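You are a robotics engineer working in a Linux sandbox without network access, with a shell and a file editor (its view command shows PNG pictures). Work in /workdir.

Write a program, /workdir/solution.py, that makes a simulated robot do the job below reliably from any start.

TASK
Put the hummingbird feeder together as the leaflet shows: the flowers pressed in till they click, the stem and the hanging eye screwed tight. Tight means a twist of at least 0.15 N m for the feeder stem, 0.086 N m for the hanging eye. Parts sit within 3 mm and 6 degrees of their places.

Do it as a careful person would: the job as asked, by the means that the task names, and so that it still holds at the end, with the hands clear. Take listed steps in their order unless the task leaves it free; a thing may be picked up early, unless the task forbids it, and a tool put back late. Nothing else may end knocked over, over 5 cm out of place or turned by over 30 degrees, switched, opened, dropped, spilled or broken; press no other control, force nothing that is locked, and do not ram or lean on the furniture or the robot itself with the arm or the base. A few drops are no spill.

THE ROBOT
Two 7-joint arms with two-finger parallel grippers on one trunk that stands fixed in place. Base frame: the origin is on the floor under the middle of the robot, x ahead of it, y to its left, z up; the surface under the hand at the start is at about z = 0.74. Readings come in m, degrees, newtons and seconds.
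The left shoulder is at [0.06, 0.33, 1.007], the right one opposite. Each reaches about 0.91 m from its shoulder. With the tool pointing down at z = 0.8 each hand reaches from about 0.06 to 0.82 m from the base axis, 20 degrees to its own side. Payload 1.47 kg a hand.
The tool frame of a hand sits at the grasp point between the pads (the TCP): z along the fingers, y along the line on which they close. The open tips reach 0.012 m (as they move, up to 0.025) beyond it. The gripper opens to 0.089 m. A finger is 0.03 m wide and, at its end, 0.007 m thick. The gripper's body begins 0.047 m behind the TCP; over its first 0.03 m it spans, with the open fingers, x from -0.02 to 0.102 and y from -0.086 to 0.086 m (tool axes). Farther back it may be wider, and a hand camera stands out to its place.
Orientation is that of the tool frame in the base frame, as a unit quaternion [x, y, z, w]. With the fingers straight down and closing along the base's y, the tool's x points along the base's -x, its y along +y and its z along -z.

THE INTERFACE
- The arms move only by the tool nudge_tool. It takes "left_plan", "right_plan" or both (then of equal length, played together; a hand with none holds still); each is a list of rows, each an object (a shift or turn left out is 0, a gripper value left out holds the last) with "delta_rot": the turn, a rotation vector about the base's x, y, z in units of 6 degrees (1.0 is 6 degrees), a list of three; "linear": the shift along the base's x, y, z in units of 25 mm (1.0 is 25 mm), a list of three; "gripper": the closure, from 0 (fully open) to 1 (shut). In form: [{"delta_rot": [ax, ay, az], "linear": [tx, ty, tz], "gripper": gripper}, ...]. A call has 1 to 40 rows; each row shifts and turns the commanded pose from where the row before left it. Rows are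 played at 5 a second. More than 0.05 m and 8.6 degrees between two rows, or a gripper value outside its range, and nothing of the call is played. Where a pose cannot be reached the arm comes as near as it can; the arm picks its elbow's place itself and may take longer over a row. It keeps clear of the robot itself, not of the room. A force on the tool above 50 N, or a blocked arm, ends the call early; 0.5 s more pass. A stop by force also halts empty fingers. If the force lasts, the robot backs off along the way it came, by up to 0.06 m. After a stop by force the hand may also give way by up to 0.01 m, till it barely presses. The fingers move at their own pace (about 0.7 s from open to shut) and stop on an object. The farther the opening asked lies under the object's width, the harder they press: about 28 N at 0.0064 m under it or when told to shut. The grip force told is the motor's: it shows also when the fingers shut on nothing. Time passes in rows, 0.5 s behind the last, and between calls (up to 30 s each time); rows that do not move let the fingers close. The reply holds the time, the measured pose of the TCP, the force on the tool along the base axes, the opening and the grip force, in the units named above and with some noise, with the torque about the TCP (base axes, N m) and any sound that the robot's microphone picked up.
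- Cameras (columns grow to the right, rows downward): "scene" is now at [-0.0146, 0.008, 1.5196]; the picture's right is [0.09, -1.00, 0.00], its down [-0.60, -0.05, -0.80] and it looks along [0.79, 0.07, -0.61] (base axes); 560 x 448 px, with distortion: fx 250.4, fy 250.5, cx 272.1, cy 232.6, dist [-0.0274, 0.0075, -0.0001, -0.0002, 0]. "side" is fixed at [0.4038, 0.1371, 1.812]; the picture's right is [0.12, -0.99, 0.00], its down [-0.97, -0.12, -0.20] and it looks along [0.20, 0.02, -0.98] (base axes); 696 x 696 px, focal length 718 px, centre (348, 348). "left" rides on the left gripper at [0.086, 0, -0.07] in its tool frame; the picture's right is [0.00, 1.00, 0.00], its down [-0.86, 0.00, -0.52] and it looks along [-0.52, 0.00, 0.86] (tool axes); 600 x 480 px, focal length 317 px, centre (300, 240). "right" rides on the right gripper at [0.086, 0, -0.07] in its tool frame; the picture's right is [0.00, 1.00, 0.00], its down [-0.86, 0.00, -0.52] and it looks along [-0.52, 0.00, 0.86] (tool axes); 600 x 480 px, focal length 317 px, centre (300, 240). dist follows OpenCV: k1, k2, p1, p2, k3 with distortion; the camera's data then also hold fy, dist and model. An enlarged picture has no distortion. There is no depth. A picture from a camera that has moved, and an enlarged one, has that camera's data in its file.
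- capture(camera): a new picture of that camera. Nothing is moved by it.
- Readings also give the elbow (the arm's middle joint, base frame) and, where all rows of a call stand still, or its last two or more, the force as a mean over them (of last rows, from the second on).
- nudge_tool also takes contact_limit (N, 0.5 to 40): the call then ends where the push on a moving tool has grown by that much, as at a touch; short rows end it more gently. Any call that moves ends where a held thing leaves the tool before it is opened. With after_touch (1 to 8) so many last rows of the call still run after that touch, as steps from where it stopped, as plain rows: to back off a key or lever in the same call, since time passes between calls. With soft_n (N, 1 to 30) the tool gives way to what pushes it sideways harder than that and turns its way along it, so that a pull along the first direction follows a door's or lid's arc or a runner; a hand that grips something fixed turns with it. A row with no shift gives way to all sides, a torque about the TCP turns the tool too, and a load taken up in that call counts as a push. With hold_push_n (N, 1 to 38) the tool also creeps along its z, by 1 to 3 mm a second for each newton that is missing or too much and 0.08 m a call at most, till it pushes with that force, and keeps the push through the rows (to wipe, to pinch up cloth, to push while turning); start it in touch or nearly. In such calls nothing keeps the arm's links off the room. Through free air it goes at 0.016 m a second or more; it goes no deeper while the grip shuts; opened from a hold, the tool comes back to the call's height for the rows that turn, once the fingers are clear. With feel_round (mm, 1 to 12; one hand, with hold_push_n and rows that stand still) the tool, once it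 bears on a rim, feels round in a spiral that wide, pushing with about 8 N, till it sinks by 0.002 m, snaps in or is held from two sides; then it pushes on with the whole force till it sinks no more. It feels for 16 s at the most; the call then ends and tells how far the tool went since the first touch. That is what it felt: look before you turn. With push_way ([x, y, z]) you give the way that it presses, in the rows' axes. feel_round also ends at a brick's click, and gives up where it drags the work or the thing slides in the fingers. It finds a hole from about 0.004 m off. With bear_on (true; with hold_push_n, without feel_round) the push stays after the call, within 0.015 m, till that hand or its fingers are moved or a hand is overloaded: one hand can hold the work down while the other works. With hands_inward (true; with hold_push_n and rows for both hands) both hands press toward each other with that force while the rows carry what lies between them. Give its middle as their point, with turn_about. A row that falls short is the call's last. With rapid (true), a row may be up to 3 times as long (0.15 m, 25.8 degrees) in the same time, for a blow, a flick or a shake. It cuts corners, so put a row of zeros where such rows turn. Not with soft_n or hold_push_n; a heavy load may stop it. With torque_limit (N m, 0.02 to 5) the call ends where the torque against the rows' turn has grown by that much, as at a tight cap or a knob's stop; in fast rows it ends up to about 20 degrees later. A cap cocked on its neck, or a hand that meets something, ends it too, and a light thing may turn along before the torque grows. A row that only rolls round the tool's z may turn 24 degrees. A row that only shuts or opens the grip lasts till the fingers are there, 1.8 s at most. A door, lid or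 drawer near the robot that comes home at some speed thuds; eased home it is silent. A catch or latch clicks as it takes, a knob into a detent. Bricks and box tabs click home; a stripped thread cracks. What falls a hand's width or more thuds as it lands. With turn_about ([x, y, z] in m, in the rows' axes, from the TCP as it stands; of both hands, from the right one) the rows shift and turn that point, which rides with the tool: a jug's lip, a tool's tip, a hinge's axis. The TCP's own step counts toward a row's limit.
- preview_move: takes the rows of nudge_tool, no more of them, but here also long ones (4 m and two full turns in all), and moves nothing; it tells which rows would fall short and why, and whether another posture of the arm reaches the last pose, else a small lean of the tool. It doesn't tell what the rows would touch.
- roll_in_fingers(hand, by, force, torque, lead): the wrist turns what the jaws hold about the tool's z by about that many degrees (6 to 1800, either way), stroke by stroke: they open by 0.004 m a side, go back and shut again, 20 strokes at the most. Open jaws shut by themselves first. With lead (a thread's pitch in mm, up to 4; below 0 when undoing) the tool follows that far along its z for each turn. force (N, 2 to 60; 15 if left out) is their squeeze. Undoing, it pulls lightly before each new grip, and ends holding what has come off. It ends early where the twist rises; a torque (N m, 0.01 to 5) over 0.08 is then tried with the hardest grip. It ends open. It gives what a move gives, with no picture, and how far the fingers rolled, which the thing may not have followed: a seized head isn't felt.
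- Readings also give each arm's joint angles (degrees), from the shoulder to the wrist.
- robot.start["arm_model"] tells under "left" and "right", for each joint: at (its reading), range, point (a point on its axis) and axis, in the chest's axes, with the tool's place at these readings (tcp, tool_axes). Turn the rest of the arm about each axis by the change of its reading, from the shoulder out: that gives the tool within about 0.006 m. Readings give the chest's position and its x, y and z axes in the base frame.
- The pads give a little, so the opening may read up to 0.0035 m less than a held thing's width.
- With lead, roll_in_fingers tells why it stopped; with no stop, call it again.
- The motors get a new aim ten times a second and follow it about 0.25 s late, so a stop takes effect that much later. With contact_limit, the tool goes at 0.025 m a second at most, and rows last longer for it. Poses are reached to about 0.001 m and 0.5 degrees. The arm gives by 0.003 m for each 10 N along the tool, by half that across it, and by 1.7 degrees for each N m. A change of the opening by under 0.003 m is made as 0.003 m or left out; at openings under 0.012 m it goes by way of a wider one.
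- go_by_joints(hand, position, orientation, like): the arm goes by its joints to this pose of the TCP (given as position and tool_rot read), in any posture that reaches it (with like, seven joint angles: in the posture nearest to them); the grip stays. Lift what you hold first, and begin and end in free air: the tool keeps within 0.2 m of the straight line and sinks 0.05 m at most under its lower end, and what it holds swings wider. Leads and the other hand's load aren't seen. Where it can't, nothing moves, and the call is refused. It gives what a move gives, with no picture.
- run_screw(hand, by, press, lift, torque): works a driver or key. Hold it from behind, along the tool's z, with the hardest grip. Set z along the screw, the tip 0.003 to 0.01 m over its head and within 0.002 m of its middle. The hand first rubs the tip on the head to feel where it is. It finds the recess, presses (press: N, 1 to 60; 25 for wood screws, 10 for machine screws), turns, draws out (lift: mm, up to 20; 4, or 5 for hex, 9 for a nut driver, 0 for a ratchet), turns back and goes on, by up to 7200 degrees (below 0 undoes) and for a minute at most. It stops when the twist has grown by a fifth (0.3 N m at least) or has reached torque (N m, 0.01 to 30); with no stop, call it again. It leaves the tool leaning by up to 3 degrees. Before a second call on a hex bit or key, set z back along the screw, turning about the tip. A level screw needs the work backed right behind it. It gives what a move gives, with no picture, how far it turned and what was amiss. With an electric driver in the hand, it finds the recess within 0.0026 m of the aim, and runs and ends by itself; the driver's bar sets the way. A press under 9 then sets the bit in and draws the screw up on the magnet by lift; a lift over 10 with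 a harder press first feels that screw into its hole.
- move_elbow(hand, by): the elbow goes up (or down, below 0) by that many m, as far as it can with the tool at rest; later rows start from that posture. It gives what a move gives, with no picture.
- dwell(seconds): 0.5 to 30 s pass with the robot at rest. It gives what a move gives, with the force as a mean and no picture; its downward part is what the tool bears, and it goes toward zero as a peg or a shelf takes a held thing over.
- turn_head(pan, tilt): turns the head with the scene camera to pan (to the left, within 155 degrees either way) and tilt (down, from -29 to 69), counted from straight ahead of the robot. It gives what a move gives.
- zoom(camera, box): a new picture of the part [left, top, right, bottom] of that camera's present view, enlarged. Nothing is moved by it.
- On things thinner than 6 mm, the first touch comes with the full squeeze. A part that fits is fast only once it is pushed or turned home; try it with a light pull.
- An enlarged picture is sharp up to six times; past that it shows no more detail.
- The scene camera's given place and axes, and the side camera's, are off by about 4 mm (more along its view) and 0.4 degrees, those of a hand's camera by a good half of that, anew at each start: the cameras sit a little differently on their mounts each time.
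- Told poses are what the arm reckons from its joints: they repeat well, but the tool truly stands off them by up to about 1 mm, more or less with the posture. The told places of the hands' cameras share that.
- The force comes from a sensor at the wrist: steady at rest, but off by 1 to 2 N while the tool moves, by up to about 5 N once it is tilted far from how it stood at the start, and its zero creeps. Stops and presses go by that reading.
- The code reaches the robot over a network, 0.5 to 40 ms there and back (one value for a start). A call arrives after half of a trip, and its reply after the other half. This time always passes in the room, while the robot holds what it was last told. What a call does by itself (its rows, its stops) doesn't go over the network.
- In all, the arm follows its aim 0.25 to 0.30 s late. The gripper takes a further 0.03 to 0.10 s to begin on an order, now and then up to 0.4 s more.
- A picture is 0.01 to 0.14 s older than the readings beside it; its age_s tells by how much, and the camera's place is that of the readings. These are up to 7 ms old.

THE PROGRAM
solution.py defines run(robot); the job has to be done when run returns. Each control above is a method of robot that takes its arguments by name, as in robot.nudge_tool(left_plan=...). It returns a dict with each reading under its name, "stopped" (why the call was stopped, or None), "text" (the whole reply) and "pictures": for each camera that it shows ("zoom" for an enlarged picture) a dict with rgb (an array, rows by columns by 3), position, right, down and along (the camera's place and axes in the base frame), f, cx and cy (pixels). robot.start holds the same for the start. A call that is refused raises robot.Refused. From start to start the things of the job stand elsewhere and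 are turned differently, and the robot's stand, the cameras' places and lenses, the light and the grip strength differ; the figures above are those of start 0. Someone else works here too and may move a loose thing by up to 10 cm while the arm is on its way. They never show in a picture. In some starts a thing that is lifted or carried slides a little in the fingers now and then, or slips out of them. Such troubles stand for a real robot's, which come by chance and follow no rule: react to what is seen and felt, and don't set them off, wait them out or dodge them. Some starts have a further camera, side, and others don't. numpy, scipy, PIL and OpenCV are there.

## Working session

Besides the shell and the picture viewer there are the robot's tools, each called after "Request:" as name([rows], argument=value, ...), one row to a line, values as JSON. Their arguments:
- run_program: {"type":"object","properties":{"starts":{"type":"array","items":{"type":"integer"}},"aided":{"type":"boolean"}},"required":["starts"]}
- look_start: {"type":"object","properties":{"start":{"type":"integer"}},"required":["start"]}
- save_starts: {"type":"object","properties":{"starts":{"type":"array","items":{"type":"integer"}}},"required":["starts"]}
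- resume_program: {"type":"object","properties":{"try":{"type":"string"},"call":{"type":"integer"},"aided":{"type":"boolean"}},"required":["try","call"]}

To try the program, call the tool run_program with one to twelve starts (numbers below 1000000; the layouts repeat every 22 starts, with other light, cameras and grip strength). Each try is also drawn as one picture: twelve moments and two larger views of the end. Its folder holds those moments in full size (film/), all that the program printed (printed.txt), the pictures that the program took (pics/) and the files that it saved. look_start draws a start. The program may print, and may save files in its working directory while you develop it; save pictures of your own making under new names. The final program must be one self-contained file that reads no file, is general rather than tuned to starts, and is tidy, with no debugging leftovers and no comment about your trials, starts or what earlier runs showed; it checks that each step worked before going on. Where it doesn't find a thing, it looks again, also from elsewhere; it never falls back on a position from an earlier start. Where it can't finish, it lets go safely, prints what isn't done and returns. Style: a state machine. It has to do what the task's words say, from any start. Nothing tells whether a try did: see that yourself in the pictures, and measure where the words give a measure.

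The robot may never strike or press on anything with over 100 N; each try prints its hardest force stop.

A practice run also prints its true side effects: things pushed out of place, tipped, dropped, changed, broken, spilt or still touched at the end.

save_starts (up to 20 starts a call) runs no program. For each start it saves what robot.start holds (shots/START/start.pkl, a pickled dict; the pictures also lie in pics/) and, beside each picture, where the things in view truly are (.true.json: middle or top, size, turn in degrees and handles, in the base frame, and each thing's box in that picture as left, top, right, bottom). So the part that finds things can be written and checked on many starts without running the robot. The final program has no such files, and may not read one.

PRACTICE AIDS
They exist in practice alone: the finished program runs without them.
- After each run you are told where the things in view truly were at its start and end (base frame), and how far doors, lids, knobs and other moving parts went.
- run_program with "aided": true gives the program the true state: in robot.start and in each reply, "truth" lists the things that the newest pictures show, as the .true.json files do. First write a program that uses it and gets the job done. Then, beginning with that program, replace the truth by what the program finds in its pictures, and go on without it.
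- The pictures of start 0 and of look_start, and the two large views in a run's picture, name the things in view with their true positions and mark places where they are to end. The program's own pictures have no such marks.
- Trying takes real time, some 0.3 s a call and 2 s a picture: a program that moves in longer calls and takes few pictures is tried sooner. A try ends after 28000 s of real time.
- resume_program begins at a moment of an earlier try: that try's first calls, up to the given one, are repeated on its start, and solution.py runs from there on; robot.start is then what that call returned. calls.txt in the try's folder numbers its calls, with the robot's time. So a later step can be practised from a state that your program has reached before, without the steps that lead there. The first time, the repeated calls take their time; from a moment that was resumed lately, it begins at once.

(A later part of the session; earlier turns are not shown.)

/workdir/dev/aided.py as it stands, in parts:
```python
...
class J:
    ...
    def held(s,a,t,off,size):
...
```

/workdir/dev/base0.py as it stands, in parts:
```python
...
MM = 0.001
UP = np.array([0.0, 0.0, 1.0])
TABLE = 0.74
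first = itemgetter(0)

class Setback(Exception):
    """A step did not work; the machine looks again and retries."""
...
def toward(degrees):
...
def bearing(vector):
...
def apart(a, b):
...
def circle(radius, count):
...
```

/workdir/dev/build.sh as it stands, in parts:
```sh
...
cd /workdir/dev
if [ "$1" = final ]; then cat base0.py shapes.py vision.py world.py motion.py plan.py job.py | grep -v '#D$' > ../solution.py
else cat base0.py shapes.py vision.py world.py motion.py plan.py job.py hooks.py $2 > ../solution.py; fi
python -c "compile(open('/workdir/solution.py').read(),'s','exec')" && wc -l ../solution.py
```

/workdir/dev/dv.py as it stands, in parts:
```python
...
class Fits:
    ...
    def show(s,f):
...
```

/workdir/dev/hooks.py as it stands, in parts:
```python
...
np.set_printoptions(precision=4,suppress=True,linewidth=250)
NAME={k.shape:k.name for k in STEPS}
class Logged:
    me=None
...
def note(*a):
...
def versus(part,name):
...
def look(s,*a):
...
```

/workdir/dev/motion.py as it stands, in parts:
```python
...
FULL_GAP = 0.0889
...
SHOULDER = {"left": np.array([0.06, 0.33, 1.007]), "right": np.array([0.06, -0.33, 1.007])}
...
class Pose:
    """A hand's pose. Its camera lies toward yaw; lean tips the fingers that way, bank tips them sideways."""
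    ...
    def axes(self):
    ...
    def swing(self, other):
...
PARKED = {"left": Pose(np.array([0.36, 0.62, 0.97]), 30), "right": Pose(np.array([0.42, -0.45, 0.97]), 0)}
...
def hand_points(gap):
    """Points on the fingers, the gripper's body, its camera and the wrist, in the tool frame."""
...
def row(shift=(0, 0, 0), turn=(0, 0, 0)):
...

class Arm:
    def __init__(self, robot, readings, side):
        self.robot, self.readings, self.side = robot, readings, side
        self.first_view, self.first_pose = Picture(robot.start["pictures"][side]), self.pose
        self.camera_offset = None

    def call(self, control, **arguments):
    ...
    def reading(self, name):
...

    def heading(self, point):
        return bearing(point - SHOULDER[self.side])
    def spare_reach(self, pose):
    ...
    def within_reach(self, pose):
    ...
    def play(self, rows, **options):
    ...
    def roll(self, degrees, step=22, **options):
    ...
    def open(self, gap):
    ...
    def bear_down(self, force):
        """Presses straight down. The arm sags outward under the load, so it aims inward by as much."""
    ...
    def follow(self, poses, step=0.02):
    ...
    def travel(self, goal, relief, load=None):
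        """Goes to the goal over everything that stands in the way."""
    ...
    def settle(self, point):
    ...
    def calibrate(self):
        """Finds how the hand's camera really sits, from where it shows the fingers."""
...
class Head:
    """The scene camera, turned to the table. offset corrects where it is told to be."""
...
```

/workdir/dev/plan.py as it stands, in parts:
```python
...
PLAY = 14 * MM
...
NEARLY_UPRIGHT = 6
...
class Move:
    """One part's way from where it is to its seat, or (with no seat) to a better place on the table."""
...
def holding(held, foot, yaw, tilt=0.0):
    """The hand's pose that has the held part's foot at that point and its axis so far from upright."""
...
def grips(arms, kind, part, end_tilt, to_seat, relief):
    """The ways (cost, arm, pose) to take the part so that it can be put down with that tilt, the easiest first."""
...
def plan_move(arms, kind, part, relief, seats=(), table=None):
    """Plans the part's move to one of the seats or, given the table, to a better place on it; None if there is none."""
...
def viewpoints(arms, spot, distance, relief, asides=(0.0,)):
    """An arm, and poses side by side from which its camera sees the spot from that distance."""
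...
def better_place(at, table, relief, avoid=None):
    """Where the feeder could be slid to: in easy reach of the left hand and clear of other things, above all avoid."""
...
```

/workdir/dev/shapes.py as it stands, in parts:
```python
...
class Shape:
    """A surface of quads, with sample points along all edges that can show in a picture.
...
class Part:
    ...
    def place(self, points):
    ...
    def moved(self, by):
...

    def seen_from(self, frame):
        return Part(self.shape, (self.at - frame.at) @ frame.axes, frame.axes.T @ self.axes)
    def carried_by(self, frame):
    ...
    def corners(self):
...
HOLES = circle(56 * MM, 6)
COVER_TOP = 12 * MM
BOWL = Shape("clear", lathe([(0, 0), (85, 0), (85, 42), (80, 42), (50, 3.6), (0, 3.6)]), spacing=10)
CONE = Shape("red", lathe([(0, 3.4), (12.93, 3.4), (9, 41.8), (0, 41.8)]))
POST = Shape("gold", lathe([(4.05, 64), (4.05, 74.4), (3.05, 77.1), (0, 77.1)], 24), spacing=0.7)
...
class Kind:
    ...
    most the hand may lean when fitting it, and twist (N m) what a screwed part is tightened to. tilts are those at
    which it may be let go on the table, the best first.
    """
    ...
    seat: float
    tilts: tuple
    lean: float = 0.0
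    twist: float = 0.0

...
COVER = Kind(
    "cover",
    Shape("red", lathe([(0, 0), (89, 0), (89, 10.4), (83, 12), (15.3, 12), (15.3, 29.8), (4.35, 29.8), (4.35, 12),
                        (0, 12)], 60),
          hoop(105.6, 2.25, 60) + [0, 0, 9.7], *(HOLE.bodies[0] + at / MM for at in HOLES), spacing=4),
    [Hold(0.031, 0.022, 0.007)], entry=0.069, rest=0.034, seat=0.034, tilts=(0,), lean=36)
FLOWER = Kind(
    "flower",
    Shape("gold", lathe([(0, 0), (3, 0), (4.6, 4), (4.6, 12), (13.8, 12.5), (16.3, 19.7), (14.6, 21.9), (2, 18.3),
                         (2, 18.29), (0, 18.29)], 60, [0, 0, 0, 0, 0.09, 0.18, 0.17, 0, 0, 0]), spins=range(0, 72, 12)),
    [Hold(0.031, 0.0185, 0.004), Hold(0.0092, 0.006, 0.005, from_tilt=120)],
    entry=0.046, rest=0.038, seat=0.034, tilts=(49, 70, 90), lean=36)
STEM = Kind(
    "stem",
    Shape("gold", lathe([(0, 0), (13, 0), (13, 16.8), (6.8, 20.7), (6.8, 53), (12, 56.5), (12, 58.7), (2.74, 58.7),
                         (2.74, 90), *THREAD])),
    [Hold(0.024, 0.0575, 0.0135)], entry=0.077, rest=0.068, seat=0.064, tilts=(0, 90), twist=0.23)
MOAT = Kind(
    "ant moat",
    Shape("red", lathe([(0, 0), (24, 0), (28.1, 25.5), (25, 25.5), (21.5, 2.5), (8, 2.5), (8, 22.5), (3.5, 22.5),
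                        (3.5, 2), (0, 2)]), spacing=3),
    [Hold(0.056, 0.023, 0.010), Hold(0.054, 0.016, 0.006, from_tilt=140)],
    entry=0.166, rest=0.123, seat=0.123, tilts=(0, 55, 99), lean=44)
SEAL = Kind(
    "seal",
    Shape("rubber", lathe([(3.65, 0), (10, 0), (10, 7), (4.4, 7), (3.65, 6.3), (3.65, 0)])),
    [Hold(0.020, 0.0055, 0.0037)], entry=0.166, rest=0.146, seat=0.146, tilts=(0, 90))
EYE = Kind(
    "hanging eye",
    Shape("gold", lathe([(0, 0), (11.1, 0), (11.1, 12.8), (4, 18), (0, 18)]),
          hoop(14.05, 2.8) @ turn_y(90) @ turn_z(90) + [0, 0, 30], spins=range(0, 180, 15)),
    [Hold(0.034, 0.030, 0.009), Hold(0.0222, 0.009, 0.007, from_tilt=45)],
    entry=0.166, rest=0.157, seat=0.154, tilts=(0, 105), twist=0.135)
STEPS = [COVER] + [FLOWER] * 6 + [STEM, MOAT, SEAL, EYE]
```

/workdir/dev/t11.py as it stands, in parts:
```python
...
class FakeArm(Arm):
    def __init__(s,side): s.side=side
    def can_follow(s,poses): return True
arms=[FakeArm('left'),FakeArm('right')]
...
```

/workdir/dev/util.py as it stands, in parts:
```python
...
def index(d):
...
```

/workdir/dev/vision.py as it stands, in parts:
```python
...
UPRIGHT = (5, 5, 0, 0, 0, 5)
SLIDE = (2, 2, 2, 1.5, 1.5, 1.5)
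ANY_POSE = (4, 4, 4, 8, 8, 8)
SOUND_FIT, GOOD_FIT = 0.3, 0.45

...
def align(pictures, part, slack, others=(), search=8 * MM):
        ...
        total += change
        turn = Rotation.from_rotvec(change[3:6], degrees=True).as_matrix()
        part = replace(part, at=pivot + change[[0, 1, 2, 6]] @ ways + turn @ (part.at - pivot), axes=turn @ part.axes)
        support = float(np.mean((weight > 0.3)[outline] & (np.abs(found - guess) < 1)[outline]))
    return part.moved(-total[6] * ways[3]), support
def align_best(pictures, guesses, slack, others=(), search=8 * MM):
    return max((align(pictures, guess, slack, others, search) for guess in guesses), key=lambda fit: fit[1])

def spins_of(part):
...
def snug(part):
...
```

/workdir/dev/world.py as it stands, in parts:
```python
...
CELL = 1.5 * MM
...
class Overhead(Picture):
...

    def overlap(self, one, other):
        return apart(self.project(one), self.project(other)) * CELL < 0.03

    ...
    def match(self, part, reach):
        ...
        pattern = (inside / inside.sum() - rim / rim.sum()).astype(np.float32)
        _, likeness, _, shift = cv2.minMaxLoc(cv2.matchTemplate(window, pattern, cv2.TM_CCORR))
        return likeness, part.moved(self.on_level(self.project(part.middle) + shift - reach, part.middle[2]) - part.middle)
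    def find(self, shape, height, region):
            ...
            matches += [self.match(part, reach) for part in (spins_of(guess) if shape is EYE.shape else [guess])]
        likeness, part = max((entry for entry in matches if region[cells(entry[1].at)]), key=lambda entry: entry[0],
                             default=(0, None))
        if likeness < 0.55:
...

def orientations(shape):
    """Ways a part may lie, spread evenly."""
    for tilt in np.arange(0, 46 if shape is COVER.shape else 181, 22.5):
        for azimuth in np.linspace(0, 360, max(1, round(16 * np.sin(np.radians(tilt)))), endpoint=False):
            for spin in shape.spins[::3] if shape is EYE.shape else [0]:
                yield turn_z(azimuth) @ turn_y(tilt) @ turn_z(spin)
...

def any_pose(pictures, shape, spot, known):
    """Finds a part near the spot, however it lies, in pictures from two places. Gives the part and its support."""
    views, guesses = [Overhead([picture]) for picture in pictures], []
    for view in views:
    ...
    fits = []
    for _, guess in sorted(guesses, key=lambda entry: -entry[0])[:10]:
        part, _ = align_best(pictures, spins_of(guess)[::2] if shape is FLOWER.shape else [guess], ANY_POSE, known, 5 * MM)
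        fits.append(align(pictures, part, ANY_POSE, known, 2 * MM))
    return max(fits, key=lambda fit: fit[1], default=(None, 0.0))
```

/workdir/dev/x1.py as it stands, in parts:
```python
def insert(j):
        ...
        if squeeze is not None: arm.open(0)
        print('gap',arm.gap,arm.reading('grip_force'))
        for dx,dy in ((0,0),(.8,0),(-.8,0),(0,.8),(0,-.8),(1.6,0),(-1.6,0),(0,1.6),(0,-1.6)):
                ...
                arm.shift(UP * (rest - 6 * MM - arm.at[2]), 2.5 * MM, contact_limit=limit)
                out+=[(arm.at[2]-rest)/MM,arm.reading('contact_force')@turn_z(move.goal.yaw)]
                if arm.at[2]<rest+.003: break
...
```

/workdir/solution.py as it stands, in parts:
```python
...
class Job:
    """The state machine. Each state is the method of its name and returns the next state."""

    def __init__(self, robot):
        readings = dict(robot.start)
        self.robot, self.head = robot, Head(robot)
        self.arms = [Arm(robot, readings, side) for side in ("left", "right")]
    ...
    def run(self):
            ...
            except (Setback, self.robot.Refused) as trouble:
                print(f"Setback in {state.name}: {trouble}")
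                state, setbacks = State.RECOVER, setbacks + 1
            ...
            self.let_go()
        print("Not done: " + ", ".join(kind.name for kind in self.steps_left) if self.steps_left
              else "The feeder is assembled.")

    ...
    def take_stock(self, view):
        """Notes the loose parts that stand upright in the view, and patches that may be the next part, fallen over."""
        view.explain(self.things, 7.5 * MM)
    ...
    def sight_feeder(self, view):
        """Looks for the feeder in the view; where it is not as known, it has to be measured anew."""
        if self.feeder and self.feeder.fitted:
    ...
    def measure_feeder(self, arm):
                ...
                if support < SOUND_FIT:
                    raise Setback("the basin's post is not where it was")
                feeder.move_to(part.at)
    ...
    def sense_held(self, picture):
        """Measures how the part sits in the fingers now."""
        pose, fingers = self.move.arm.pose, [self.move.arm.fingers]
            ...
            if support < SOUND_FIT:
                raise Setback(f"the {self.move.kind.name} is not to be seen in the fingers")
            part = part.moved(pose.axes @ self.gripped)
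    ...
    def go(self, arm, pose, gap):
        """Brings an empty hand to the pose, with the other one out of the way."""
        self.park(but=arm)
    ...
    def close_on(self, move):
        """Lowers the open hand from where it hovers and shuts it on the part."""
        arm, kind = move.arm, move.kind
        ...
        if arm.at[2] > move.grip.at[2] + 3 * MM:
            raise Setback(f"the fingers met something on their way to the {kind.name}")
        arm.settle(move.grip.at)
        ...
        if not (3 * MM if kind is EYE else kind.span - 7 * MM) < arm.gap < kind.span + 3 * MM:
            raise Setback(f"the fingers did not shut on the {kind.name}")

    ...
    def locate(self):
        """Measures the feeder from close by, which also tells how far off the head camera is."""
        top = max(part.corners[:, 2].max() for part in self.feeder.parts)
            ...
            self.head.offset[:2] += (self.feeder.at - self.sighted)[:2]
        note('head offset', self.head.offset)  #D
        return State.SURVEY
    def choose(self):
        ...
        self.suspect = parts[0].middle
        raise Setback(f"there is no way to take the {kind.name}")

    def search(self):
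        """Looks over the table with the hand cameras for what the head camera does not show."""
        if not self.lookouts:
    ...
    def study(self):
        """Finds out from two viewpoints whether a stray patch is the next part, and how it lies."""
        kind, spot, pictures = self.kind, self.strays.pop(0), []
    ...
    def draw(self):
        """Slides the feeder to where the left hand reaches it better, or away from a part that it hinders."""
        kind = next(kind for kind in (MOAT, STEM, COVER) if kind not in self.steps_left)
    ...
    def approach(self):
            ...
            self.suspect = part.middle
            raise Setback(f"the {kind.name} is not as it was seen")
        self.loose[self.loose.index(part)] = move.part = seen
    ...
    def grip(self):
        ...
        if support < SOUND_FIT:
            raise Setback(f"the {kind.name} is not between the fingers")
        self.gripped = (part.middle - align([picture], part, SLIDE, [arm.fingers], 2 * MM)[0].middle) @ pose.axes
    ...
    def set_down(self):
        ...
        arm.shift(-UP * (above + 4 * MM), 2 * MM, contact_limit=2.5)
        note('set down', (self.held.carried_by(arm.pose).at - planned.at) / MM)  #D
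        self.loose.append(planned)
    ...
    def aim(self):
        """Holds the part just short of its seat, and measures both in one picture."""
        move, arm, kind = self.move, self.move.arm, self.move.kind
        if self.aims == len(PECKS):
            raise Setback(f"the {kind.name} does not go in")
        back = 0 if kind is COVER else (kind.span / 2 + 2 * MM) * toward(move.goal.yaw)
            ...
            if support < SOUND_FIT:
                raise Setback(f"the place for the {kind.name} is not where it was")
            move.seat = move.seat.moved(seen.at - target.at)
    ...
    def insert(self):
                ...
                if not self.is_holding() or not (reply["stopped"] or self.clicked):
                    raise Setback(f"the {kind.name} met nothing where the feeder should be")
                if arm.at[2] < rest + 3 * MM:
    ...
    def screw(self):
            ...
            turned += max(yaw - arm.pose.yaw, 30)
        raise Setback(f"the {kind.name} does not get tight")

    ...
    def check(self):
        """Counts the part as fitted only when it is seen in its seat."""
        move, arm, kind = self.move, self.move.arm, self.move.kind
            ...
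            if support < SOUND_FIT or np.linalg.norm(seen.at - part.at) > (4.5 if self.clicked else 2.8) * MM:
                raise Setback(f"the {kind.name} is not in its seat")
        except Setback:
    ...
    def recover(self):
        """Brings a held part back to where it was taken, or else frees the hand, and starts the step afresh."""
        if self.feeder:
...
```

```bash
cd /workdir; cat > dev/job.py <<'E'


# ---------------------------------------------------------------- The job

class State(Enum):
    SURVEY = auto()
    CHOOSE = auto()
    LOCATE = auto()
    SEARCH = auto()
    STUDY = auto()
    DRAW = auto()
    APPROACH = auto()
    GRIP = auto()
    SET_DOWN = auto()
    AIM = auto()
    INSERT = auto()
    PRESS = auto()
    SCREW = auto()
    RELEASE = auto()
    CHECK = auto()
    RECOVER = auto()
    DONE = auto()
    STUCK = auto()


SETBACKS_PER_STEP = 14
SETBACKS_PER_STEP = 6  #D
STATES_PER_STEP = 250
FEEDER_RANGE = 0.655
LOOKOUTS = [np.array([x, y, TABLE]) for x in (0.62, 0.84) for y in (0.1, -0.15, 0.38)]
HABITS = (0, 0, 60, -60, 100, -100)
PECKS = ([np.zeros(3)], [np.zeros(3), *circle(1.5 * MM, 6)], [np.zeros(3), *circle(1.5 * MM, 6), *circle(3 * MM, 11)])
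LIGHTLY = 3


class Job:
    """The state machine. Each state is the method of its name and returns the next state.

    loose are the parts known to lie about, strays the places where a missing one may be, and suspect the place where
    the part in work was left in doubt. held is that part in the hand's frame, fast whether it has been fastened.
    """

    def __init__(self, robot):
        readings = dict(robot.start)
        self.robot, self.head = robot, Head(robot)
        self.arms = [Arm(robot, readings, side) for side in ("left", "right")]
        self.ground, self.table = np.full(GRID.shape[:2], TABLE + 0.11, np.float32), None
        self.feeder, self.loose, self.strays, self.lookouts = None, [], [], []
        self.move = self.held = self.depth_error = self.suspect = self.hindered = self.sighted = None
        self.aims, self.fast, self.drawn, self.studied = 0, False, False, False

    def run(self):
        state, step, states, setbacks = State.SURVEY, 0, 0, 0
        while state not in (State.DONE, State.STUCK):
            if len(STEPS) - len(self.steps_left) > step:
                step, states, setbacks = step + 1, 0, 0
            for arm in self.arms:
                arm.habit = HABITS[setbacks % len(HABITS)]
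            note(state.name)  #D
            try:
                state, states = getattr(self, state.name.lower())(), states + 1
            except (Setback, self.robot.Refused) as trouble:
                print(f"Setback in {state.name}: {trouble}")
                state, setbacks = State.RECOVER, setbacks + 1
            if setbacks > SETBACKS_PER_STEP or states > STATES_PER_STEP:
                state = State.STUCK
        if state is State.STUCK:
            self.let_go()
        print("Not done: " + ", ".join(kind.name for kind in self.steps_left) if self.steps_left
              else "The feeder is assembled.")

    # ------------------------------------------------------------ What is known

    @property
    def steps_left(self):
        return STEPS[len(self.feeder.fitted) if self.feeder else 0:]

    @property
    def kind(self):
        return self.steps_left[0]

    @property
    def things(self):
        return self.loose + (self.feeder.parts if self.feeder else [])

    def relief(self, without=None):
        return Relief(self.ground, [part for part in self.things if part is not without])

    def loose_of(self, kind):
        return [part for part in self.loose if part.shape is kind.shape]

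    def missing(self, kind):
        return self.steps_left.count(kind) - len(self.loose_of(kind))

    def take_stock(self, view):
        """Notes the loose parts that stand upright in the view, and patches that may be the next part, fallen over."""
        view.explain(self.things, 7.5 * MM)
        on_block = np.abs(self.ground - TABLE - BLOCK_HEIGHT) < MM
        for kind in (COVER, MOAT, FLOWER, STEM, EYE, SEAL):
            height, region = (TABLE + BLOCK_HEIGHT - COVER_TOP, on_block) if kind is FLOWER else (TABLE, self.table)
            for _ in range(self.missing(kind)):
                part = view.find(kind.shape, height, region)
                if part and not (kind is self.kind and view.overlap(part.middle, self.suspect)):
                    self.loose.append(part)
        if self.steps_left:
            shape, relief = self.kind.shape, self.relief()
            least = 0.2 * np.prod(np.sort(np.ptp(shape.corners, axis=0))[:2]) / CELL ** 2
            spots = [relief.meets(view, blob.mean(axis=0), 12 * MM) for blob in blobs(view.unexplained[shape.tint])
                     if len(blob) > least]
            self.strays += [spot for spot in spots if grown(self.table, -15 * MM)[cells(spot)]][:4]
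        note('stock', len(self.loose), min([getattr(p, 'likeness', 1) for p in self.loose] + [1.0]), self.strays)  #D

    def sight_feeder(self, view):
        """Looks for the feeder in the view; where it is not as known, it has to be measured anew."""
        if self.feeder and self.feeder.fitted:
            seen = view.find(COVER.shape, TABLE + COVER.seat, self.table)
        else:
            seen = view.find(CONE, TABLE, self.table)
        if seen and not self.feeder:
            self.feeder = Feeder(seen.at)
        elif seen and apart(seen.at, self.feeder.at) > 6 * MM:
            self.feeder.move_to(seen.at)
            self.feeder.measured = False
        return seen and seen.at

    def measure_feeder(self, arm):
        feeder = self.feeder
        if feeder.fitted:
            feeder.measure_cover(arm.look(feeder.part(COVER).corners, 10 * MM), arm.fingers)
        else:
            for shape, margin in ((CONE, 22 * MM), (POST, 6 * MM)):
                part = replace(feeder.frame, shape=shape)
                part, support = align([arm.look(part.corners, margin)], part, (8, 8, 0, 0, 0, 0), [arm.fingers], margin)
                note('basin', part.at, support)  #D
                if support < SOUND_FIT:
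                    raise Setback("the basin's post is not where it was")
                feeder.move_to(part.at)
        feeder.measured = True
        note('feeder', feeder.at, feeder.frame.yaw, versus(feeder.frame, 'basin'))  #D

    def squeezed(self, part):
        """The ovals that the rubber seal may be between the fingers; none for the other parts."""
        across, widths = self.move.arm.pose.axes[:, 1] @ part.axes, self.move.arm.gap + MM * np.arange(2)
        squeezes = [np.eye(3) - np.outer(across, across) * (1 - width / self.move.hold.span) for width in widths]
        return [replace(part, shape=Shape("rubber", SEAL.shape.bodies[0] @ squeeze))
                for squeeze in squeezes if self.move.kind is SEAL]

    def sense_held(self, picture):
        """Measures how the part sits in the fingers now."""
        pose, fingers = self.move.arm.pose, [self.move.arm.fingers]
        was = self.held.carried_by(pose)
        part, support = align_best([picture], self.squeezed(was) or [was], snug(was), fingers, 6 * MM)
        note('held', (part.at - was.at) @ pose.axes / MM, support)  #D
        if support < GOOD_FIT or apart(part.at, was.at) > 1.6 * MM:
            was = replace(was, shape=part.shape)
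            part, support = align([picture], was, SLIDE, fingers, 10 * MM)
            if support < GOOD_FIT:
                pivot = was.place(UP * self.move.hold.height)
                swung = [was.turned(pivot, angle * pose.axes[:, 1]) for angle in range(-40, 41, 10)]
                part, support = max((part, support), align_best([picture], swung, ANY_POSE, fingers), key=second)
            if support < SOUND_FIT:
                raise Setback(f"the {self.move.kind.name} is not to be seen in the fingers")
            part = part.moved(-pose.axes @ self.depth_error)
            note('slid', (part.at - was.at) @ pose.axes / MM, part.axes[:, 2] @ pose.axes - was.axes[:, 2] @ pose.axes, support)  #D
        self.held = part.seen_from(pose)
        note('held is', versus(part, self.move.kind.name))  #D

    def count_fitted(self, seat):
        self.feeder.fitted.append(seat.seen_from(self.feeder.frame))
        self.suspect, self.fast, self.drawn = None, False, False

    # ------------------------------------------------------------ Moving

    def is_holding(self):
        return self.held is not None and self.move.arm.grips_something()

    def park(self, but=None):
        for arm in self.arms:
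            if arm is not but and np.linalg.norm(arm.at - PARKED[arm.side].at) > 10 * MM:
                arm.travel(PARKED[arm.side], self.relief())

    def go(self, arm, pose, gap):
        """Brings an empty hand to the pose, with the other one out of the way."""
        self.park(but=arm)
        if abs(arm.gap - gap) > 3 * MM:
            arm.open(gap)
        if np.linalg.norm(arm.at - pose.at) < 15 * MM and arm.pose.swing(pose) < 20:
            arm.follow([pose])
        else:
            arm.travel(pose, self.relief())
        if arm.camera_offset is None:
            arm.calibrate()
            arm.open(gap)

    def close_on(self, move):
        """Lowers the open hand from where it hovers and shuts it on the part."""
        arm, kind, span = move.arm, move.kind, move.hold.span
        arm.settle(np.r_[move.grip.at[:2], arm.at[2]])
        for limit in (4, 7):
            if arm.at[2] > move.grip.at[2] + 2 * MM:
                arm.shift(UP * (move.grip.at[2] - arm.at[2]), 4 * MM, 1, contact_limit=limit)
        if arm.at[2] > move.grip.at[2] + 3 * MM:
            raise Setback(f"the fingers met something on their way to the {kind.name}")
        arm.settle(move.grip.at)
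        arm.open(span - 5 * MM if kind is SEAL else 0)
        note('gap', arm.gap, arm.reading('grip_force'), arm.reading('contact_force'))  #D
        if not (arm.grips_something() and (0 if kind is EYE else span - 7 * MM) < arm.gap < span + 3 * MM):
            raise Setback(f"the fingers did not shut on the {kind.name}")

    def open_and_rise(self):
        arm, hold = self.move.arm, self.move.hold
        self.held = None
        arm.open(max(arm.gap, hold.span) + 8 * MM)
        rise = self.move.kind.shape.height - hold.height + hold.room + 20 * MM
        clear = arm.within_reach(arm.pose.moved(UP * rise))
        arm.shift(UP * 10 * MM, rest=1)
        arm.follow([clear], 0.015)

    def let_go(self):
        """Puts what is held back, or else down right where it is, and takes the hands away."""
        def put_back():
            if self.recover() is State.SET_DOWN:
                self.set_down()

        def put_down():
            if self.is_holding():
                self.move.arm.shift(UP * (TABLE - self.move.arm.at[2]), 4 * MM, contact_limit=4)
                self.open_and_rise()

        for way_out in (put_back, put_down, self.park):
            try:
                way_out()
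            except (Setback, self.robot.Refused) as trouble:
                print(f"Setback in letting go: {trouble}")

    # ------------------------------------------------------------ States: finding and choosing

    def survey(self):
        self.move = None
        self.park()
        view = self.head.look()
        self.ground, self.table = view.ground()
        self.loose, self.lookouts, self.studied = [], list(LOOKOUTS), False
        self.strays = [] if self.suspect is None else [self.suspect]
        self.sighted = self.sight_feeder(view)
        self.take_stock(view)
        return State.CHOOSE

    def choose(self):
        if not self.steps_left:
            return State.DONE
        if not self.feeder:
            return State.SEARCH
        kind, feeder, parts = self.kind, self.feeder, self.loose_of(self.kind)
        if not feeder.measured and not (kind is COVER and all(apart(part.at, feeder.at) < 0.15 for part in parts)):
            return State.SEARCH if self.sighted is None else State.LOCATE
        if self.missing(kind) and self.strays:
            return State.STUDY
        if not parts:
            return State.SEARCH
        if feeder.fitted and apart(feeder.at, SHOULDER["left"]) > FEEDER_RANGE and not self.drawn:
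            return State.DRAW
        parts.sort(key=lambda part: apart(part.at, SHOULDER["left"]) - part.tilt)
        for part in parts:
            relief = self.relief(without=part)
            self.move = (feeder.measured and plan_move(self.arms, kind, part, relief, seats=feeder.seats(kind))
                         or plan_move(self.arms, kind, part, relief, table=self.table))
            if self.move:
                note('move', kind.name, self.move.arm.side, self.move.grip, self.move.goal, bool(self.move.seat), part.seen_from(self.move.grip).carried_by(self.move.goal).tilt)  #D
                return State.APPROACH
        self.suspect = parts[0].middle
        if feeder.fitted and apart(self.suspect, feeder.at) < 0.17:
            self.hindered = self.suspect
            return State.DRAW
        raise Setback(f"there is no way to take the {kind.name}")

    def locate(self):
        """Measures the feeder from close by, which also tells how far off the head camera is."""
        top = max(part.corners[:, 2].max() for part in self.feeder.parts)
        arm, poses = viewpoints(self.arms[:1], np.r_[self.feeder.at[:2], top], 0.135, self.relief())
        self.go(arm, poses[0], FULL_GAP)
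        self.measure_feeder(arm)
        if self.sighted is not None:
            self.head.offset[:2] += (self.feeder.at - self.sighted)[:2]
        note('head offset', self.head.offset)  #D
        return State.SURVEY

    def search(self):
        """Looks over the table with the hand cameras for what the head camera does not show."""
        if not self.lookouts:
            found = self.feeder and self.feeder.measured
            raise Setback(f"the {self.kind.name if found else 'basin'} is nowhere to be seen")
        arm, poses = viewpoints(self.arms, self.lookouts.pop(0), 0.3, self.relief())
        self.go(arm, poses[0], FULL_GAP)
        view = Overhead([arm.look(GRID[::40, ::40].reshape(-1, 3), 0)])
        if not (self.feeder and self.feeder.measured) and self.sight_feeder(view) is not None:
            return State.LOCATE
        self.take_stock(view)
        return State.CHOOSE

    def study(self):
        """Finds out from two viewpoints whether a stray patch is the next part, and how it lies."""
        kind, spot, pictures = self.kind, self.strays.pop(0), []
        arm, poses = viewpoints(self.arms, spot, 0.28 if kind is COVER else 0.18, self.relief(), (-0.045, 0.045))
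        for pose in poses:
            self.go(arm, pose, FULL_GAP)
            pictures.append(arm.look(spot[None], np.ptp(kind.shape.corners, axis=0).max() / 2 + 0.045))
        part, support = any_pose(pictures, kind, spot, self.things)
        note('study', spot, support, part and (part.at, part.tilt, bearing(part.axes[:, 2]), versus(part, kind.name)))  #D
        self.suspect, self.studied = None, True
        if support < GOOD_FIT or any(apart(part.middle, other.middle) < 10 * MM for other in self.loose_of(kind)):
            return State.CHOOSE
        for seat in self.feeder.seats(kind):
            if self.fast and np.linalg.norm(part.at - seat.at) < 3 * MM and part.tilt < NEARLY_UPRIGHT:
                self.count_fitted(seat)
                return State.SURVEY
        self.loose.append(part)
        return State.CHOOSE

    def draw(self):
        """Slides the feeder to where the left hand reaches it better, or away from a part that it hinders."""
        kind = next(kind for kind in (MOAT, STEM, COVER) if kind not in self.steps_left)
        part, avoid = self.feeder.part(kind), self.hindered
        self.drawn, self.hindered = True, None
        shift = better_place(self.feeder.at, self.table, Relief(self.ground, self.loose), avoid) - self.feeder.at
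        relief = Relief(self.ground, [thing for thing in self.things if thing.shape is not kind.shape])
        ways = grips(self.arms[:1], kind, part, 0, False, relief) if shift.any() else []
        note('draw', shift)  #D
        if not ways and avoid is not None:
            raise Setback(f"there is no room to take the {self.kind.name}")
        if not ways:
            return State.CHOOSE
        _, arm, grip = ways[0]
        self.move = Move(kind, kind.holds[0], arm, part, grip, grip.moved(shift))
        self.go(arm, self.move.hover, self.move.hold.span + PLAY)
        self.close_on(self.move)
        self.feeder.measured = False
        arm.follow([self.move.goal], 6 * MM)
        self.feeder.move_to(self.feeder.at + shift)
        self.open_and_rise()
        self.measure_feeder(arm)
        return State.SURVEY

    # ------------------------------------------------------------ States: taking and carrying

    def approach(self):
        move, part, kind = self.move, self.move.part, self.move.kind
        self.go(move.arm, move.hover, move.hold.span + PLAY)
        self.suspect = part.middle
        picture = move.arm.look(part.corners, 14 * MM)
        guesses = spins_of(part) if part.tilt < NEARLY_UPRIGHT else [part]
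        seen, support = align_best([picture], guesses, UPRIGHT, [move.arm.fingers], 12 * MM)
        note('look', (seen.middle - part.middle) / MM, support, versus(seen, kind.name))  #D
        if support < (SOUND_FIT if self.studied else SURE_FIT):
            raise Setback(f"the {kind.name} is not as it was seen")
        self.loose[self.loose.index(part)] = move.part = seen
        turned = kind is EYE and abs(seen.axes[:, 0] @ part.axes[:, 1]) > 0.07
        move.grip = move.grip.moved(seen.middle - part.middle)
        if turned or apart(seen.middle, part.middle) > 6 * MM or move.arm.spare_reach(move.hover) < -2 * MM:
            return State.CHOOSE
        return State.GRIP

    def grip(self):
        move, arm, kind = self.move, self.move.arm, self.move.kind
        self.close_on(move)
        pose, part, fingers = arm.pose, move.part, [arm.fingers]
        part = part.moved(pose.axes[:, 1] * (pose.axes[:, 1] @ (pose.at - part.place(UP * move.hold.height))))
        picture = arm.look(part.corners, 8 * MM)
        guesses = self.squeezed(part) or (spins_of(part) if kind is FLOWER or part.tilt < NEARLY_UPRIGHT else [part])
        part, support = align_best([picture], guesses, snug(part), fingers, 5 * MM)
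        if support < GOOD_FIT:
            part, support = align_best([picture], guesses, ANY_POSE, fingers, 6 * MM)
        note('gripped', part.seen_from(pose).at / MM, support, versus(part, kind.name))  #D
        if support < SOUND_FIT:
            raise Setback(f"the {kind.name} is not between the fingers")
        self.depth_error = (align([picture], part, SLIDE, fingers, 2 * MM)[0].middle - part.middle) @ pose.axes
        note('bias', self.depth_error / MM)  #D
        self.held, self.aims, self.fast = part.seen_from(pose), 0, False
        self.loose.remove(move.part)
        if move.seat and apart(part.at, move.seat.at) < 4 * MM and part.at[2] < TABLE + kind.rest + 3 * MM:
            return self.fastening()
        self.suspect = None
        arm.follow([pose.moved(UP * 20 * MM)], 0.01)
        return State.AIM if move.seat else State.SET_DOWN

    def set_down(self):
        move, arm = self.move, self.move.arm
        planned = move.part.seen_from(move.grip).carried_by(move.goal)
        arm.travel(arm.within_reach(move.goal.moved(UP * 20 * MM)), self.relief(), self.held)
        if planned.tilt < NEARLY_UPRIGHT:
            if move.goal is not move.grip:
                self.sense_held(arm.look(self.held.carried_by(arm.pose).corners, 12 * MM))
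            arm.follow([holding(self.held, planned.at + UP * 16 * MM, move.goal.yaw)])
        above = self.held.carried_by(arm.pose).corners[:, 2].min() - planned.corners[:, 2].min()
        arm.shift(-UP * (above + 4 * MM), 2 * MM, contact_limit=2.5)
        note('set down', (self.held.carried_by(arm.pose).at - planned.at) / MM)  #D
        self.loose.append(planned)
        self.suspect = None if planned.tilt < NEARLY_UPRIGHT else planned.middle
        self.open_and_rise()
        return State.SURVEY

    def aim(self):
        """Holds the part just short of its seat, and measures both in one picture."""
        move, arm, kind, relief = self.move, self.move.arm, self.move.kind, self.relief()
        if self.aims == len(PECKS):
            raise Setback(f"the {kind.name} does not go in")
        back = 0 if kind is COVER else (move.hold.span / 2 + 2 * MM) * toward(move.goal.yaw)
        foot = np.r_[move.seat.at[:2], TABLE + max(kind.entry + 14 * MM, 0.09 * (kind is COVER))] - back
        arm.travel(arm.within_reach(holding(self.held, foot, move.goal.yaw)), relief, self.held)
        target = self.feeder.target(kind, move.seat)
        picture = arm.look(np.vstack([self.held.carried_by(arm.pose).corners, target.corners]), 10 * MM)
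        self.sense_held(picture)
        if kind is not COVER:
            others = [arm.fingers, self.held.carried_by(arm.pose)]
            seen, support = align([picture], target, (5, 5, 0, 0, 0, 0), others, 8 * MM)
            note('target', (seen.at - target.at) / MM, support)  #D
            if support < SOUND_FIT:
                raise Setback(f"the place for the {kind.name} is not where it was")
            move.seat = move.seat.moved(seen.at - target.at)
            self.feeder.move_to(self.feeder.at + seen.at - target.at)
        home = holding(self.held, move.seat.at, move.goal.yaw)
        if abs(home.lean) > kind.lean + 15 or relief.clearance(home.place(hand_points(arm.gap)), 0) < -2 * MM:
            raise Setback(f"the {kind.name} has slid too far in the fingers")
        self.aims += 1
        return State.INSERT

    # ------------------------------------------------------------ States: fitting

    def insert(self):
        """Lowers the part into its seat; where it meets the rim instead, tries close beside."""
        move, arm, kind = self.move, self.move.arm, self.move.kind
        for aside in PECKS[self.aims - 1]:
            above = holding(self.held, np.r_[move.seat.at[:2], TABLE + kind.entry + 4 * MM] + aside, move.goal.yaw)
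            arm.follow([replace(above, at=np.r_[above.at[:2], arm.at[2]]), above], 0.01)
            arm.settle(above.at)
            rest = above.at[2] - 4 * MM - kind.entry + kind.rest
            for limit in (3, 6):
                reply = arm.shift(UP * (rest - 6 * MM - arm.at[2]), 2.5 * MM, contact_limit=limit)
                self.fast |= clicks(reply)
                note('down', aside / MM, (arm.at[2] - rest) / MM, arm.reading('contact_force'), bool(reply['stopped']), reply.get('heard'))  #D
                if not self.is_holding():
                    self.suspect = move.seat.middle
                    raise Setback(f"the {kind.name} has left the fingers")
                if not (reply["stopped"] or self.fast):
                    raise Setback(f"the {kind.name} met nothing where the feeder should be")
                if arm.at[2] < rest + 3 * MM:
                    return self.fastening()
            arm.shift(UP * (above.at[2] - arm.at[2]), 5 * MM)
        return State.AIM

    def fastening(self):
        """Takes note that the part now sits on the feeder, and gives the state that fastens it."""
        move, kind = self.move, self.move.kind
        move.part = self.held.carried_by(move.arm.pose)
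        self.held, self.suspect = None, move.seat.middle
        self.fast |= kind is not FLOWER and not kind.twist
        return State.SCREW if kind.twist else State.PRESS if kind is FLOWER else State.RELEASE

    def press(self):
        for force in (18, 26, 36):
            if not self.fast:
                self.fast = clicks(self.move.arm.bear_down(force))
                note('press', force, self.fast, self.move.arm.reading('contact_force'), self.move.arm.at)  #D
        self.move.arm.bear_down(LIGHTLY)
        return State.RELEASE

    def screw(self):
        """Turns the part down in half turns about its own axis, then tightens it."""
        move, arm, kind = self.move, self.move.arm, self.move.kind
        axis = np.r_[move.part.at[:2], move.goal.at[2] + kind.rest - kind.seat]
        end, turned = arm.heading(axis) - 90, 0.0
        askew = apart(axis, arm.at) > 1.5 * MM or np.hypot(arm.pose.lean, arm.pose.bank) > 2
        note('axis', (axis - arm.at) / MM, arm.pose.lean, arm.pose.bank)  #D
        while turned < 2400:
            if askew or arm.pose.yaw < end + 30:
                lower = min(turned / 360 * PITCH, kind.rest - kind.seat)
                fresh = Pose(axis - UP * lower, arm.pose.yaw + 180 * (arm.pose.yaw < end + 30))
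                arm.open(move.hold.span + PLAY)
                if askew:
                    arm.follow([replace(fresh, yaw=arm.pose.yaw)], 4 * MM)
                arm.roll(fresh.yaw - arm.pose.yaw)
                arm.settle(fresh.at)
                arm.open(0)
                if not arm.grips_something():
                    raise Setback(f"the {kind.name} is no longer between the fingers")
            yaw, askew = arm.pose.yaw, False
            arm.play([row()] * 3, hold_push_n=LIGHTLY)
            stopped = arm.roll(end - yaw, 15, hold_push_n=LIGHTLY, torque_limit=0.065)["stopped"]
            note('stroke', turned + yaw - arm.pose.yaw, arm.at, arm.gap, arm.reading('contact_force'), arm.reading('torque'), bool(stopped))  #D
            if stopped and self.tighten():
                self.fast = True
                return State.RELEASE
            turned += max(yaw - arm.pose.yaw, 30)
        raise Setback(f"the {kind.name} does not get tight")

    def tighten(self):
        """Turns on by small steps, bearing down so that the basin cannot follow. Tells whether the twist was met."""
        arm, twists = self.move.arm, []
        arm.bear_down(16)
        while len(twists) < 14 and not (twists and twists[-1] >= self.move.kind.twist):
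            arm.play([row(turn=-3 * UP), row(), row()])
            twists.append(float(arm.reading("torque")[2]))
        note('twists', twists, arm.reading('contact_force'))  #D
        arm.bear_down(LIGHTLY)
        return twists[-1] >= self.move.kind.twist

    def release(self):
        self.open_and_rise()
        return State.CHECK

    def check(self):
        """Counts the part as fitted only when it is seen in its seat."""
        move, arm, kind, feeder = self.move, self.move.arm, self.move.kind, self.feeder
        seat = min(feeder.seats(kind), key=lambda one: apart(one.at, move.seat.at)).seen_from(feeder.frame)
        feeder.fitted.append(seat)
        try:
            self.measure_feeder(arm)
        finally:
            feeder.fitted.remove(seat)
        seat = seat.carried_by(feeder.frame)
        part = feeder.target(kind, seat) if kind is COVER else seat
        others = [arm.fingers] + ([feeder.part(STEM)] if kind is SEAL else [])
        seen, support = align_best([arm.look(part.corners, 8 * MM)], spins_of(part), SEATED, others, 5 * MM)
        note('check', (seen.at - part.at) / MM, support)  #D
        clicked = self.fast and kind is FLOWER
        if support < SOUND_FIT or np.linalg.norm(seen.at - part.at) > (4.5 if clicked else 2.8) * MM:
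            raise Setback(f"the {kind.name} is not in its seat")
        self.count_fitted(seat)
        return State.SURVEY

    def recover(self):
        """Brings a held part back to where it was taken, or else frees the hand, and starts the step afresh."""
        if self.feeder:
            self.feeder.measured = False
        if self.is_holding():
            self.move.goal, self.move.seat = self.move.grip, None
            return State.SET_DOWN
        if self.move:
            self.open_and_rise()
        return State.SURVEY


def run(robot):
    Job(robot).run()
E
python - <<'E'
def sub(f,*pairs):
    s=open('dev/'+f).read()
    for a,b in pairs:
        assert a in s,(f,a); s=s.replace(a,b)
    open('dev/'+f,'w').write(s)
sub('base0.py',("first = itemgetter(0)","first, second = itemgetter(0), itemgetter(1)"))
sub('shapes.py',('''    def seen_from(self, frame):''','''    def turned(self, pivot, degrees):
        """Turned about the pivot by a rotation vector in the room's axes."""
        turn = Rotation.from_rotvec(degrees, degrees=True).as_matrix()
        return replace(self, at=pivot + turn @ (self.at - pivot), axes=turn @ self.axes)

    def seen_from(self, frame):'''),
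("COVER_TOP = 12 * MM\n","COVER_TOP = 12 * MM\nPITCH = 1.5 * MM\n"),
("which it may be let go on the table, the best first.","which it may be let go on the table, the best first, and topple is the most it may tilt when it falls."),
("    tilts: tuple\n","    tilts: tuple\n    topple: float\n"),
("tilts=(0,), lean","tilts=(0,), topple=45, lean"),("tilts=(49, 70, 90), lean","tilts=(49, 70, 90), topple=180, lean"),
("tilts=(0, 90), twist","tilts=(0, 90), topple=90, twist"),("tilts=(0, 55, 99), lean","tilts=(0, 55, 99), topple=180, lean"),
("tilts=(0, 90))","tilts=(0, 90), topple=90)"),("tilts=(0, 105), twist","tilts=(0, 105), topple=115, twist"))
sub('vision.py',("SOUND_FIT, GOOD_FIT = 0.3, 0.45","SEATED = (0.5, 0.5, 2, 0, 0, 5)\nSOUND_FIT, GOOD_FIT, SURE_FIT = 0.3, 0.45, 0.53"),
('''        turn = Rotation.from_rotvec(change[3:6], degrees=True).as_matrix()
        part = replace(part, at=pivot + change[[0, 1, 2, 6]] @ ways + turn @ (part.at - pivot), axes=turn @ part.axes)
''','''        part = part.turned(pivot, change[3:6]).moved(change[[0, 1, 2, 6]] @ ways)
'''),("for guess in guesses), key=lambda fit: fit[1])","for guess in guesses), key=second)"))
sub('world.py',('''    def overlap(self, one, other):
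        return apart(''','''    def overlap(self, one, other):
        return other is not None and apart('''),
('''def orientations(shape):
    """Ways a part may lie, spread evenly."""
    for tilt in np.arange(0, 46 if shape is COVER.shape else 181, 22.5):''','''def orientations(kind):
    """Ways a part may lie, spread evenly."""
    for tilt in np.arange(0, kind.topple + 1, 22.5):'''),
("for spin in shape.spins[::3] if shape is EYE.shape else [0]:","for spin in kind.shape.spins[::3] if kind is EYE else [0]:"),
("def any_pose(pictures, shape, spot, known):","def any_pose(pictures, kind, spot, known):"),
("    views, guesses = [Overhead([picture]) for picture in pictures], []","    shape, views, guesses = kind.shape, [Overhead([picture]) for picture in pictures], []"),
("orientations(shape):\n        part","orientations(kind):\n        part"),
('''    for _, guess in sorted(guesses, key=lambda entry: -entry[0])[:10]:
        part, _ = align_best(pictures, spins_of(guess)[::2] if shape is FLOWER.shape else [guess], ANY_POSE, known, 5 * MM)''',
'''    for _, guess in sorted(guesses, key=first, reverse=True)[:10]:
        part, _ = align_best(pictures, spins_of(guess)[::2] if kind is FLOWER else [guess], ANY_POSE, known, 5 * MM)'''),
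("max(fits, key=lambda fit: fit[1], default","max(fits, key=second, default"),
('''        likeness, part = max((entry for entry in matches if region[cells(entry[1].at)]), key=lambda entry: entry[0],
                             default=(0, None))''','''        likeness, part = max((entry for entry in matches if region[cells(entry[1].at)]), key=first, default=(0, None))'''))
sub('motion.py',("        self.camera_offset = None\n","        self.camera_offset, self.habit = None, 0\n"),
("class Arm:\n",'class Arm:\n    """One arm. habit is the turn of the hand, from straight outward, that it prefers; it changes between attempts."""\n\n'),
("    def heading(self, point):",'''    def grips_something(self):
        return self.gap > 3 * MM and self.reading("grip_force") > 2

    def heading(self, point):'''),
("class Arm:\n",'''def clicks(reply):
    return "snap" in reply.get("heard", "")


class Arm:
'''))
sub('hooks.py',("NAME={k.shape:k.name for k in STEPS}\n",""))
sub('t11.py',("s.side=side\n","s.side=side; s.habit=0\n"))
E
dev/build.sh dev; python dev/t11.py data/s22 data/s23 data/s28 data/a4; python dev/resume.py 020_start0 9
```

```text
1674 ../solution.py
data/s22 0.625 cov:l0 flo:l0 flo:l0 flo:l0 flo:l0 flo:l0 flo:l8 ste:l20>[0.74 0.28] ste:l0 moa:r16 sea:r0>[0.53 0.05] sea:l0 eye:r16>[0.55 0.26] eye:l0 5s
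data/s23 0.614 cov:l0 flo:l0 flo:l0 flo:l0 flo:l0 flo:l8 flo:l16 ste:r24>[ 0.53 -0.02] ste:l0 moa:r20 sea:r0>[ 0.53 -0.11] sea:l0 eye:r24>[ 0.53 -0.11] eye:l0 6s
data/s28 0.621 cov:l0 flo:l0 flo:l0 flo:l0 flo:l0 flo:l0 flo:l8 ste:l28>[0.74 0.31] ste:l0 moa:r20 sea:r0>[0.53 0.05] sea:l0 eye:r0>[0.53 0.04] eye:l0 6s
data/a4 0.660 cov:l0 draw[-0.05  0.02] flo:l0 flo:l0 flo:l0 flo:l4 flo:l8 flo:r8 ste:l16>[0.55 0.05] ste:l0 moa:l20 sea:r0>[ 0.53 -0.15] sea:l0 eye:r12>[0.53 0.03] eye:l0 6s
1676 ../solution.py
log call 353
```

Request:
resume_program(try="020_start0", call=353, aided=true)

```text
start 0: the program ran to its end; ended at 779 s after 214 calls; force stops 0; side effects: none; picture: runs/023_start0/film.png
truly, at the start (base frame, m): feeder basin middle [0.663, 0.133, 0.778], turned -88.0 degrees; feeder cover middle [0.654, 0.436, 0.755], turned -80.0 degrees; ant moat middle [0.813, -0.096, 0.753], turned -86.0 degrees; moat seal middle [0.705, -0.142, 0.744], turned -108.0 degrees; feeder flower middle [0.565, -0.013, 0.757], turned -83.0 degrees; feeder flower middle [0.573, -0.077, 0.757], turned -83.0 degrees; feeder flower middle [0.58, -0.14, 0.757], turned -83.0 degrees; feeder flower middle [0.629, -0.006, 0.757], turned -83.0 degrees; feeder flower middle [0.636, -0.069, 0.757], turned -83.0 degrees; feeder flower middle [0.644, -0.133, 0.757], turned -83.0 degrees; feeder stem middle [0.804, 0.016, 0.791], turned -55.0 degrees; hanging eye middle [0.814, -0.166, 0.764], turned -123.0 degrees; flower block middle [0.605, -0.073, 0.749], turned -83.0 degrees
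truly, at the end (base frame, m): feeder basin middle [0.661, 0.132, 0.778], turned -156.0 degrees; feeder cover middle [0.662, 0.133, 0.789], turned -176.0 degrees; ant moat middle [0.661, 0.133, 0.876], turned -116.0 degrees; moat seal middle [0.661, 0.133, 0.89], turned 10.0 degrees; feeder flower middle [0.693, 0.086, 0.785], turned -117.0 degrees; feeder flower middle [0.686, 0.183, 0.785], turned -128.0 degrees; feeder flower middle [0.637, 0.083, 0.785], turned 171.0 degrees; feeder flower middle [0.631, 0.179, 0.785], turned -6.0 degrees; feeder flower middle [0.606, 0.129, 0.785], turned -49.0 degrees; feeder flower middle [0.718, 0.136, 0.785], turned -65.0 degrees; feeder stem middle [0.661, 0.132, 0.855], turned -35.0 degrees; hanging eye middle [0.661, 0.132, 0.918], turned -135.0 degrees
```

```bash
cd /workdir; grep -v '^ *$' runs/023_start0/printed.txt | cut -c1-170 | tail -n +30 | head -120
```

```text
     set down [0.71 0.34 -0.50]
SURVEY n=53 t=556
     stock 2 0.773 ([0.5586 0.1060 0.7800] [0.5668 0.1790 0.7980] [0.6032 0.0456 0.7980])
CHOOSE n=56 t=560
     move seal left <[0.5469 0.0546 0.7670] y-134 l0> <[0.6622 0.1321 0.9130] y-18 l0> True 0.000
APPROACH n=57 t=560
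     look [-0.30 0.87 0.00] 0.892 vs[-0.4 -1.5 -0.0 tilt 0/0]
GRIP n=60 t=568
     gap 0.018 [12.50] [0.00 0.20 -0.20]
     gripped [-0.57 -0.69 26.90] 0.888 vs[0.5 -0.9 -0.0 tilt 0/1]
     bias [1.99 -0.08 -2.15]
AIM n=65 t=573
     held [-1.01 0.62 -0.00] 0.853
     held is vs[-0.4 -0.3 0.4 tilt 0/1]
     target [-1.19 0.22 0.00] 0.964
INSERT n=67 t=578
     down [0.000 0.000 0.000] -0.099 [-0.10 0.40 0.40] True None
RELEASE n=70 t=584
CHECK n=73 t=587
     feeder [0.6620 0.1323 0.7400] 23.1 
     check [-0.07 0.25 1.36] 0.916
SURVEY n=75 t=587
     stock 1 0.896 ()
CHOOSE n=78 t=592
     move hanging eye right <[0.8160 -0.1659 0.7891] y-30 l20> <[0.5573 0.2767 0.7891] y51 l20> False 0.000
APPROACH n=79 t=592
     look [-6.44 1.61 -0.00] 0.879 vs[-0.8 -0.5 -0.0 tilt 0/0]
CHOOSE n=82 t=599
     move hanging eye right <[0.8109 -0.1701 0.7891] y57 l20> <[0.5573 0.2767 0.7891] y51 l20> False 0.000
APPROACH n=83 t=599
     look [-0.15 0.89 -0.00] 0.880 vs[-0.9 0.4 -0.0 tilt 0/0]
GRIP n=85 t=604
     gap 0.006 [27.50] [0.10 -0.40 0.40]
     gripped [-12.77 0.35 47.95] 0.910 vs[-0.9 0.6 -0.1 tilt 0/1]
     bias [-1.41 0.01 1.37]
SET_DOWN n=99 t=619
     held [0.25 -0.26 0.09] 0.843
     held is vs[-1.4 -0.7 -1.1 tilt 1/0]
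     set down [0.48 0.79 -0.28]
SURVEY n=107 t=636
     stock 1 0.880 ()
CHOOSE n=110 t=641
     move hanging eye left <[0.5638 0.2811 0.7854] y45 l0> <[0.6620 0.1323 0.9394] y72 l0> True 0.000
APPROACH n=111 t=641
     look [-2.78 0.18 0.00] 0.823 vs[0.0 0.3 -0.0 tilt 0/0]
CHOOSE n=114 t=646
     move hanging eye left <[0.5610 0.2813 0.7854] y51 l0> <[0.6620 0.1323 0.9394] y72 l0> True 0.000
APPROACH n=115 t=646
     look [-0.36 -0.07 0.00] 0.876 vs[-0.3 0.2 -0.0 tilt 0/0]
GRIP n=117 t=647
     gap 0.006 [27.70] [-0.100 0.000 -0.100]
     gripped [-0.68 -0.54 45.10] 0.842 vs[-1.3 -1.4 -0.1 tilt 0/0]
     bias [1.74 -0.06 -1.88]
AIM n=126 t=658
     held [0.11 -0.45 -0.00] 0.696
     held is vs[-1.1 -1.4 -0.1 tilt 1/0]
     target [-1.65 -0.09 0.00] 0.643
INSERT n=128 t=662
     down [0.000 0.000 0.000] 6.7 [-0.40 -0.10 -1.00] True None
     down [0.000 0.000 0.000] 0.133 [-1.30 0.00 0.50] True None
SCREW n=136 t=672
     axis [-1.67 -0.07 0.21] -0.035 0.733
     stroke 180.1 [0.6621 0.1314 0.9419] 0.006 [2.30 -0.90 3.10] [0.000 -0.080 0.010] False
     stroke 361.2 [0.6600 0.1304 0.9410] 0.006 [-1.90 -1.80 3.50] [0.020 0.080 0.030] False
     stroke 541.4 [0.6601 0.1312 0.9400] 0.006 [-1.40 -1.20 3.40] [0.080 0.020 0.020] False
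     stroke 721.2 [0.6603 0.1312 0.9395] 0.006 [-2.50 -0.50 3.70] [0.030 0.070 0.010] False
     stroke 901.6 [0.6606 0.1318 0.9390] 0.006 [-2.70 0.30 2.30] [-0.010 0.050 0.000] False
     stroke 1081.5 [0.6606 0.1313 0.9381] 0.006 [-2.50 -0.40 3.00] [0.010 0.060 0.020] False
     stroke 1090.4 [0.6616 0.1321 0.9392] 0.006 [-0.10 -0.90 0.10] [0.040 -0.060 0.020] True
     twists (0.040 0.050 0.070 0.090 0.100 0.140) [0.70 -0.20 15.80]
RELEASE n=206 t=770
CHECK n=209 t=774
     feeder [0.6622 0.1329 0.7400] 1.078 
     check [-0.63 0.18 2.24] 0.723
SURVEY n=211 t=774
     stock 0 1.000 ()
CHOOSE n=214 t=779
The feeder is assembled.
```

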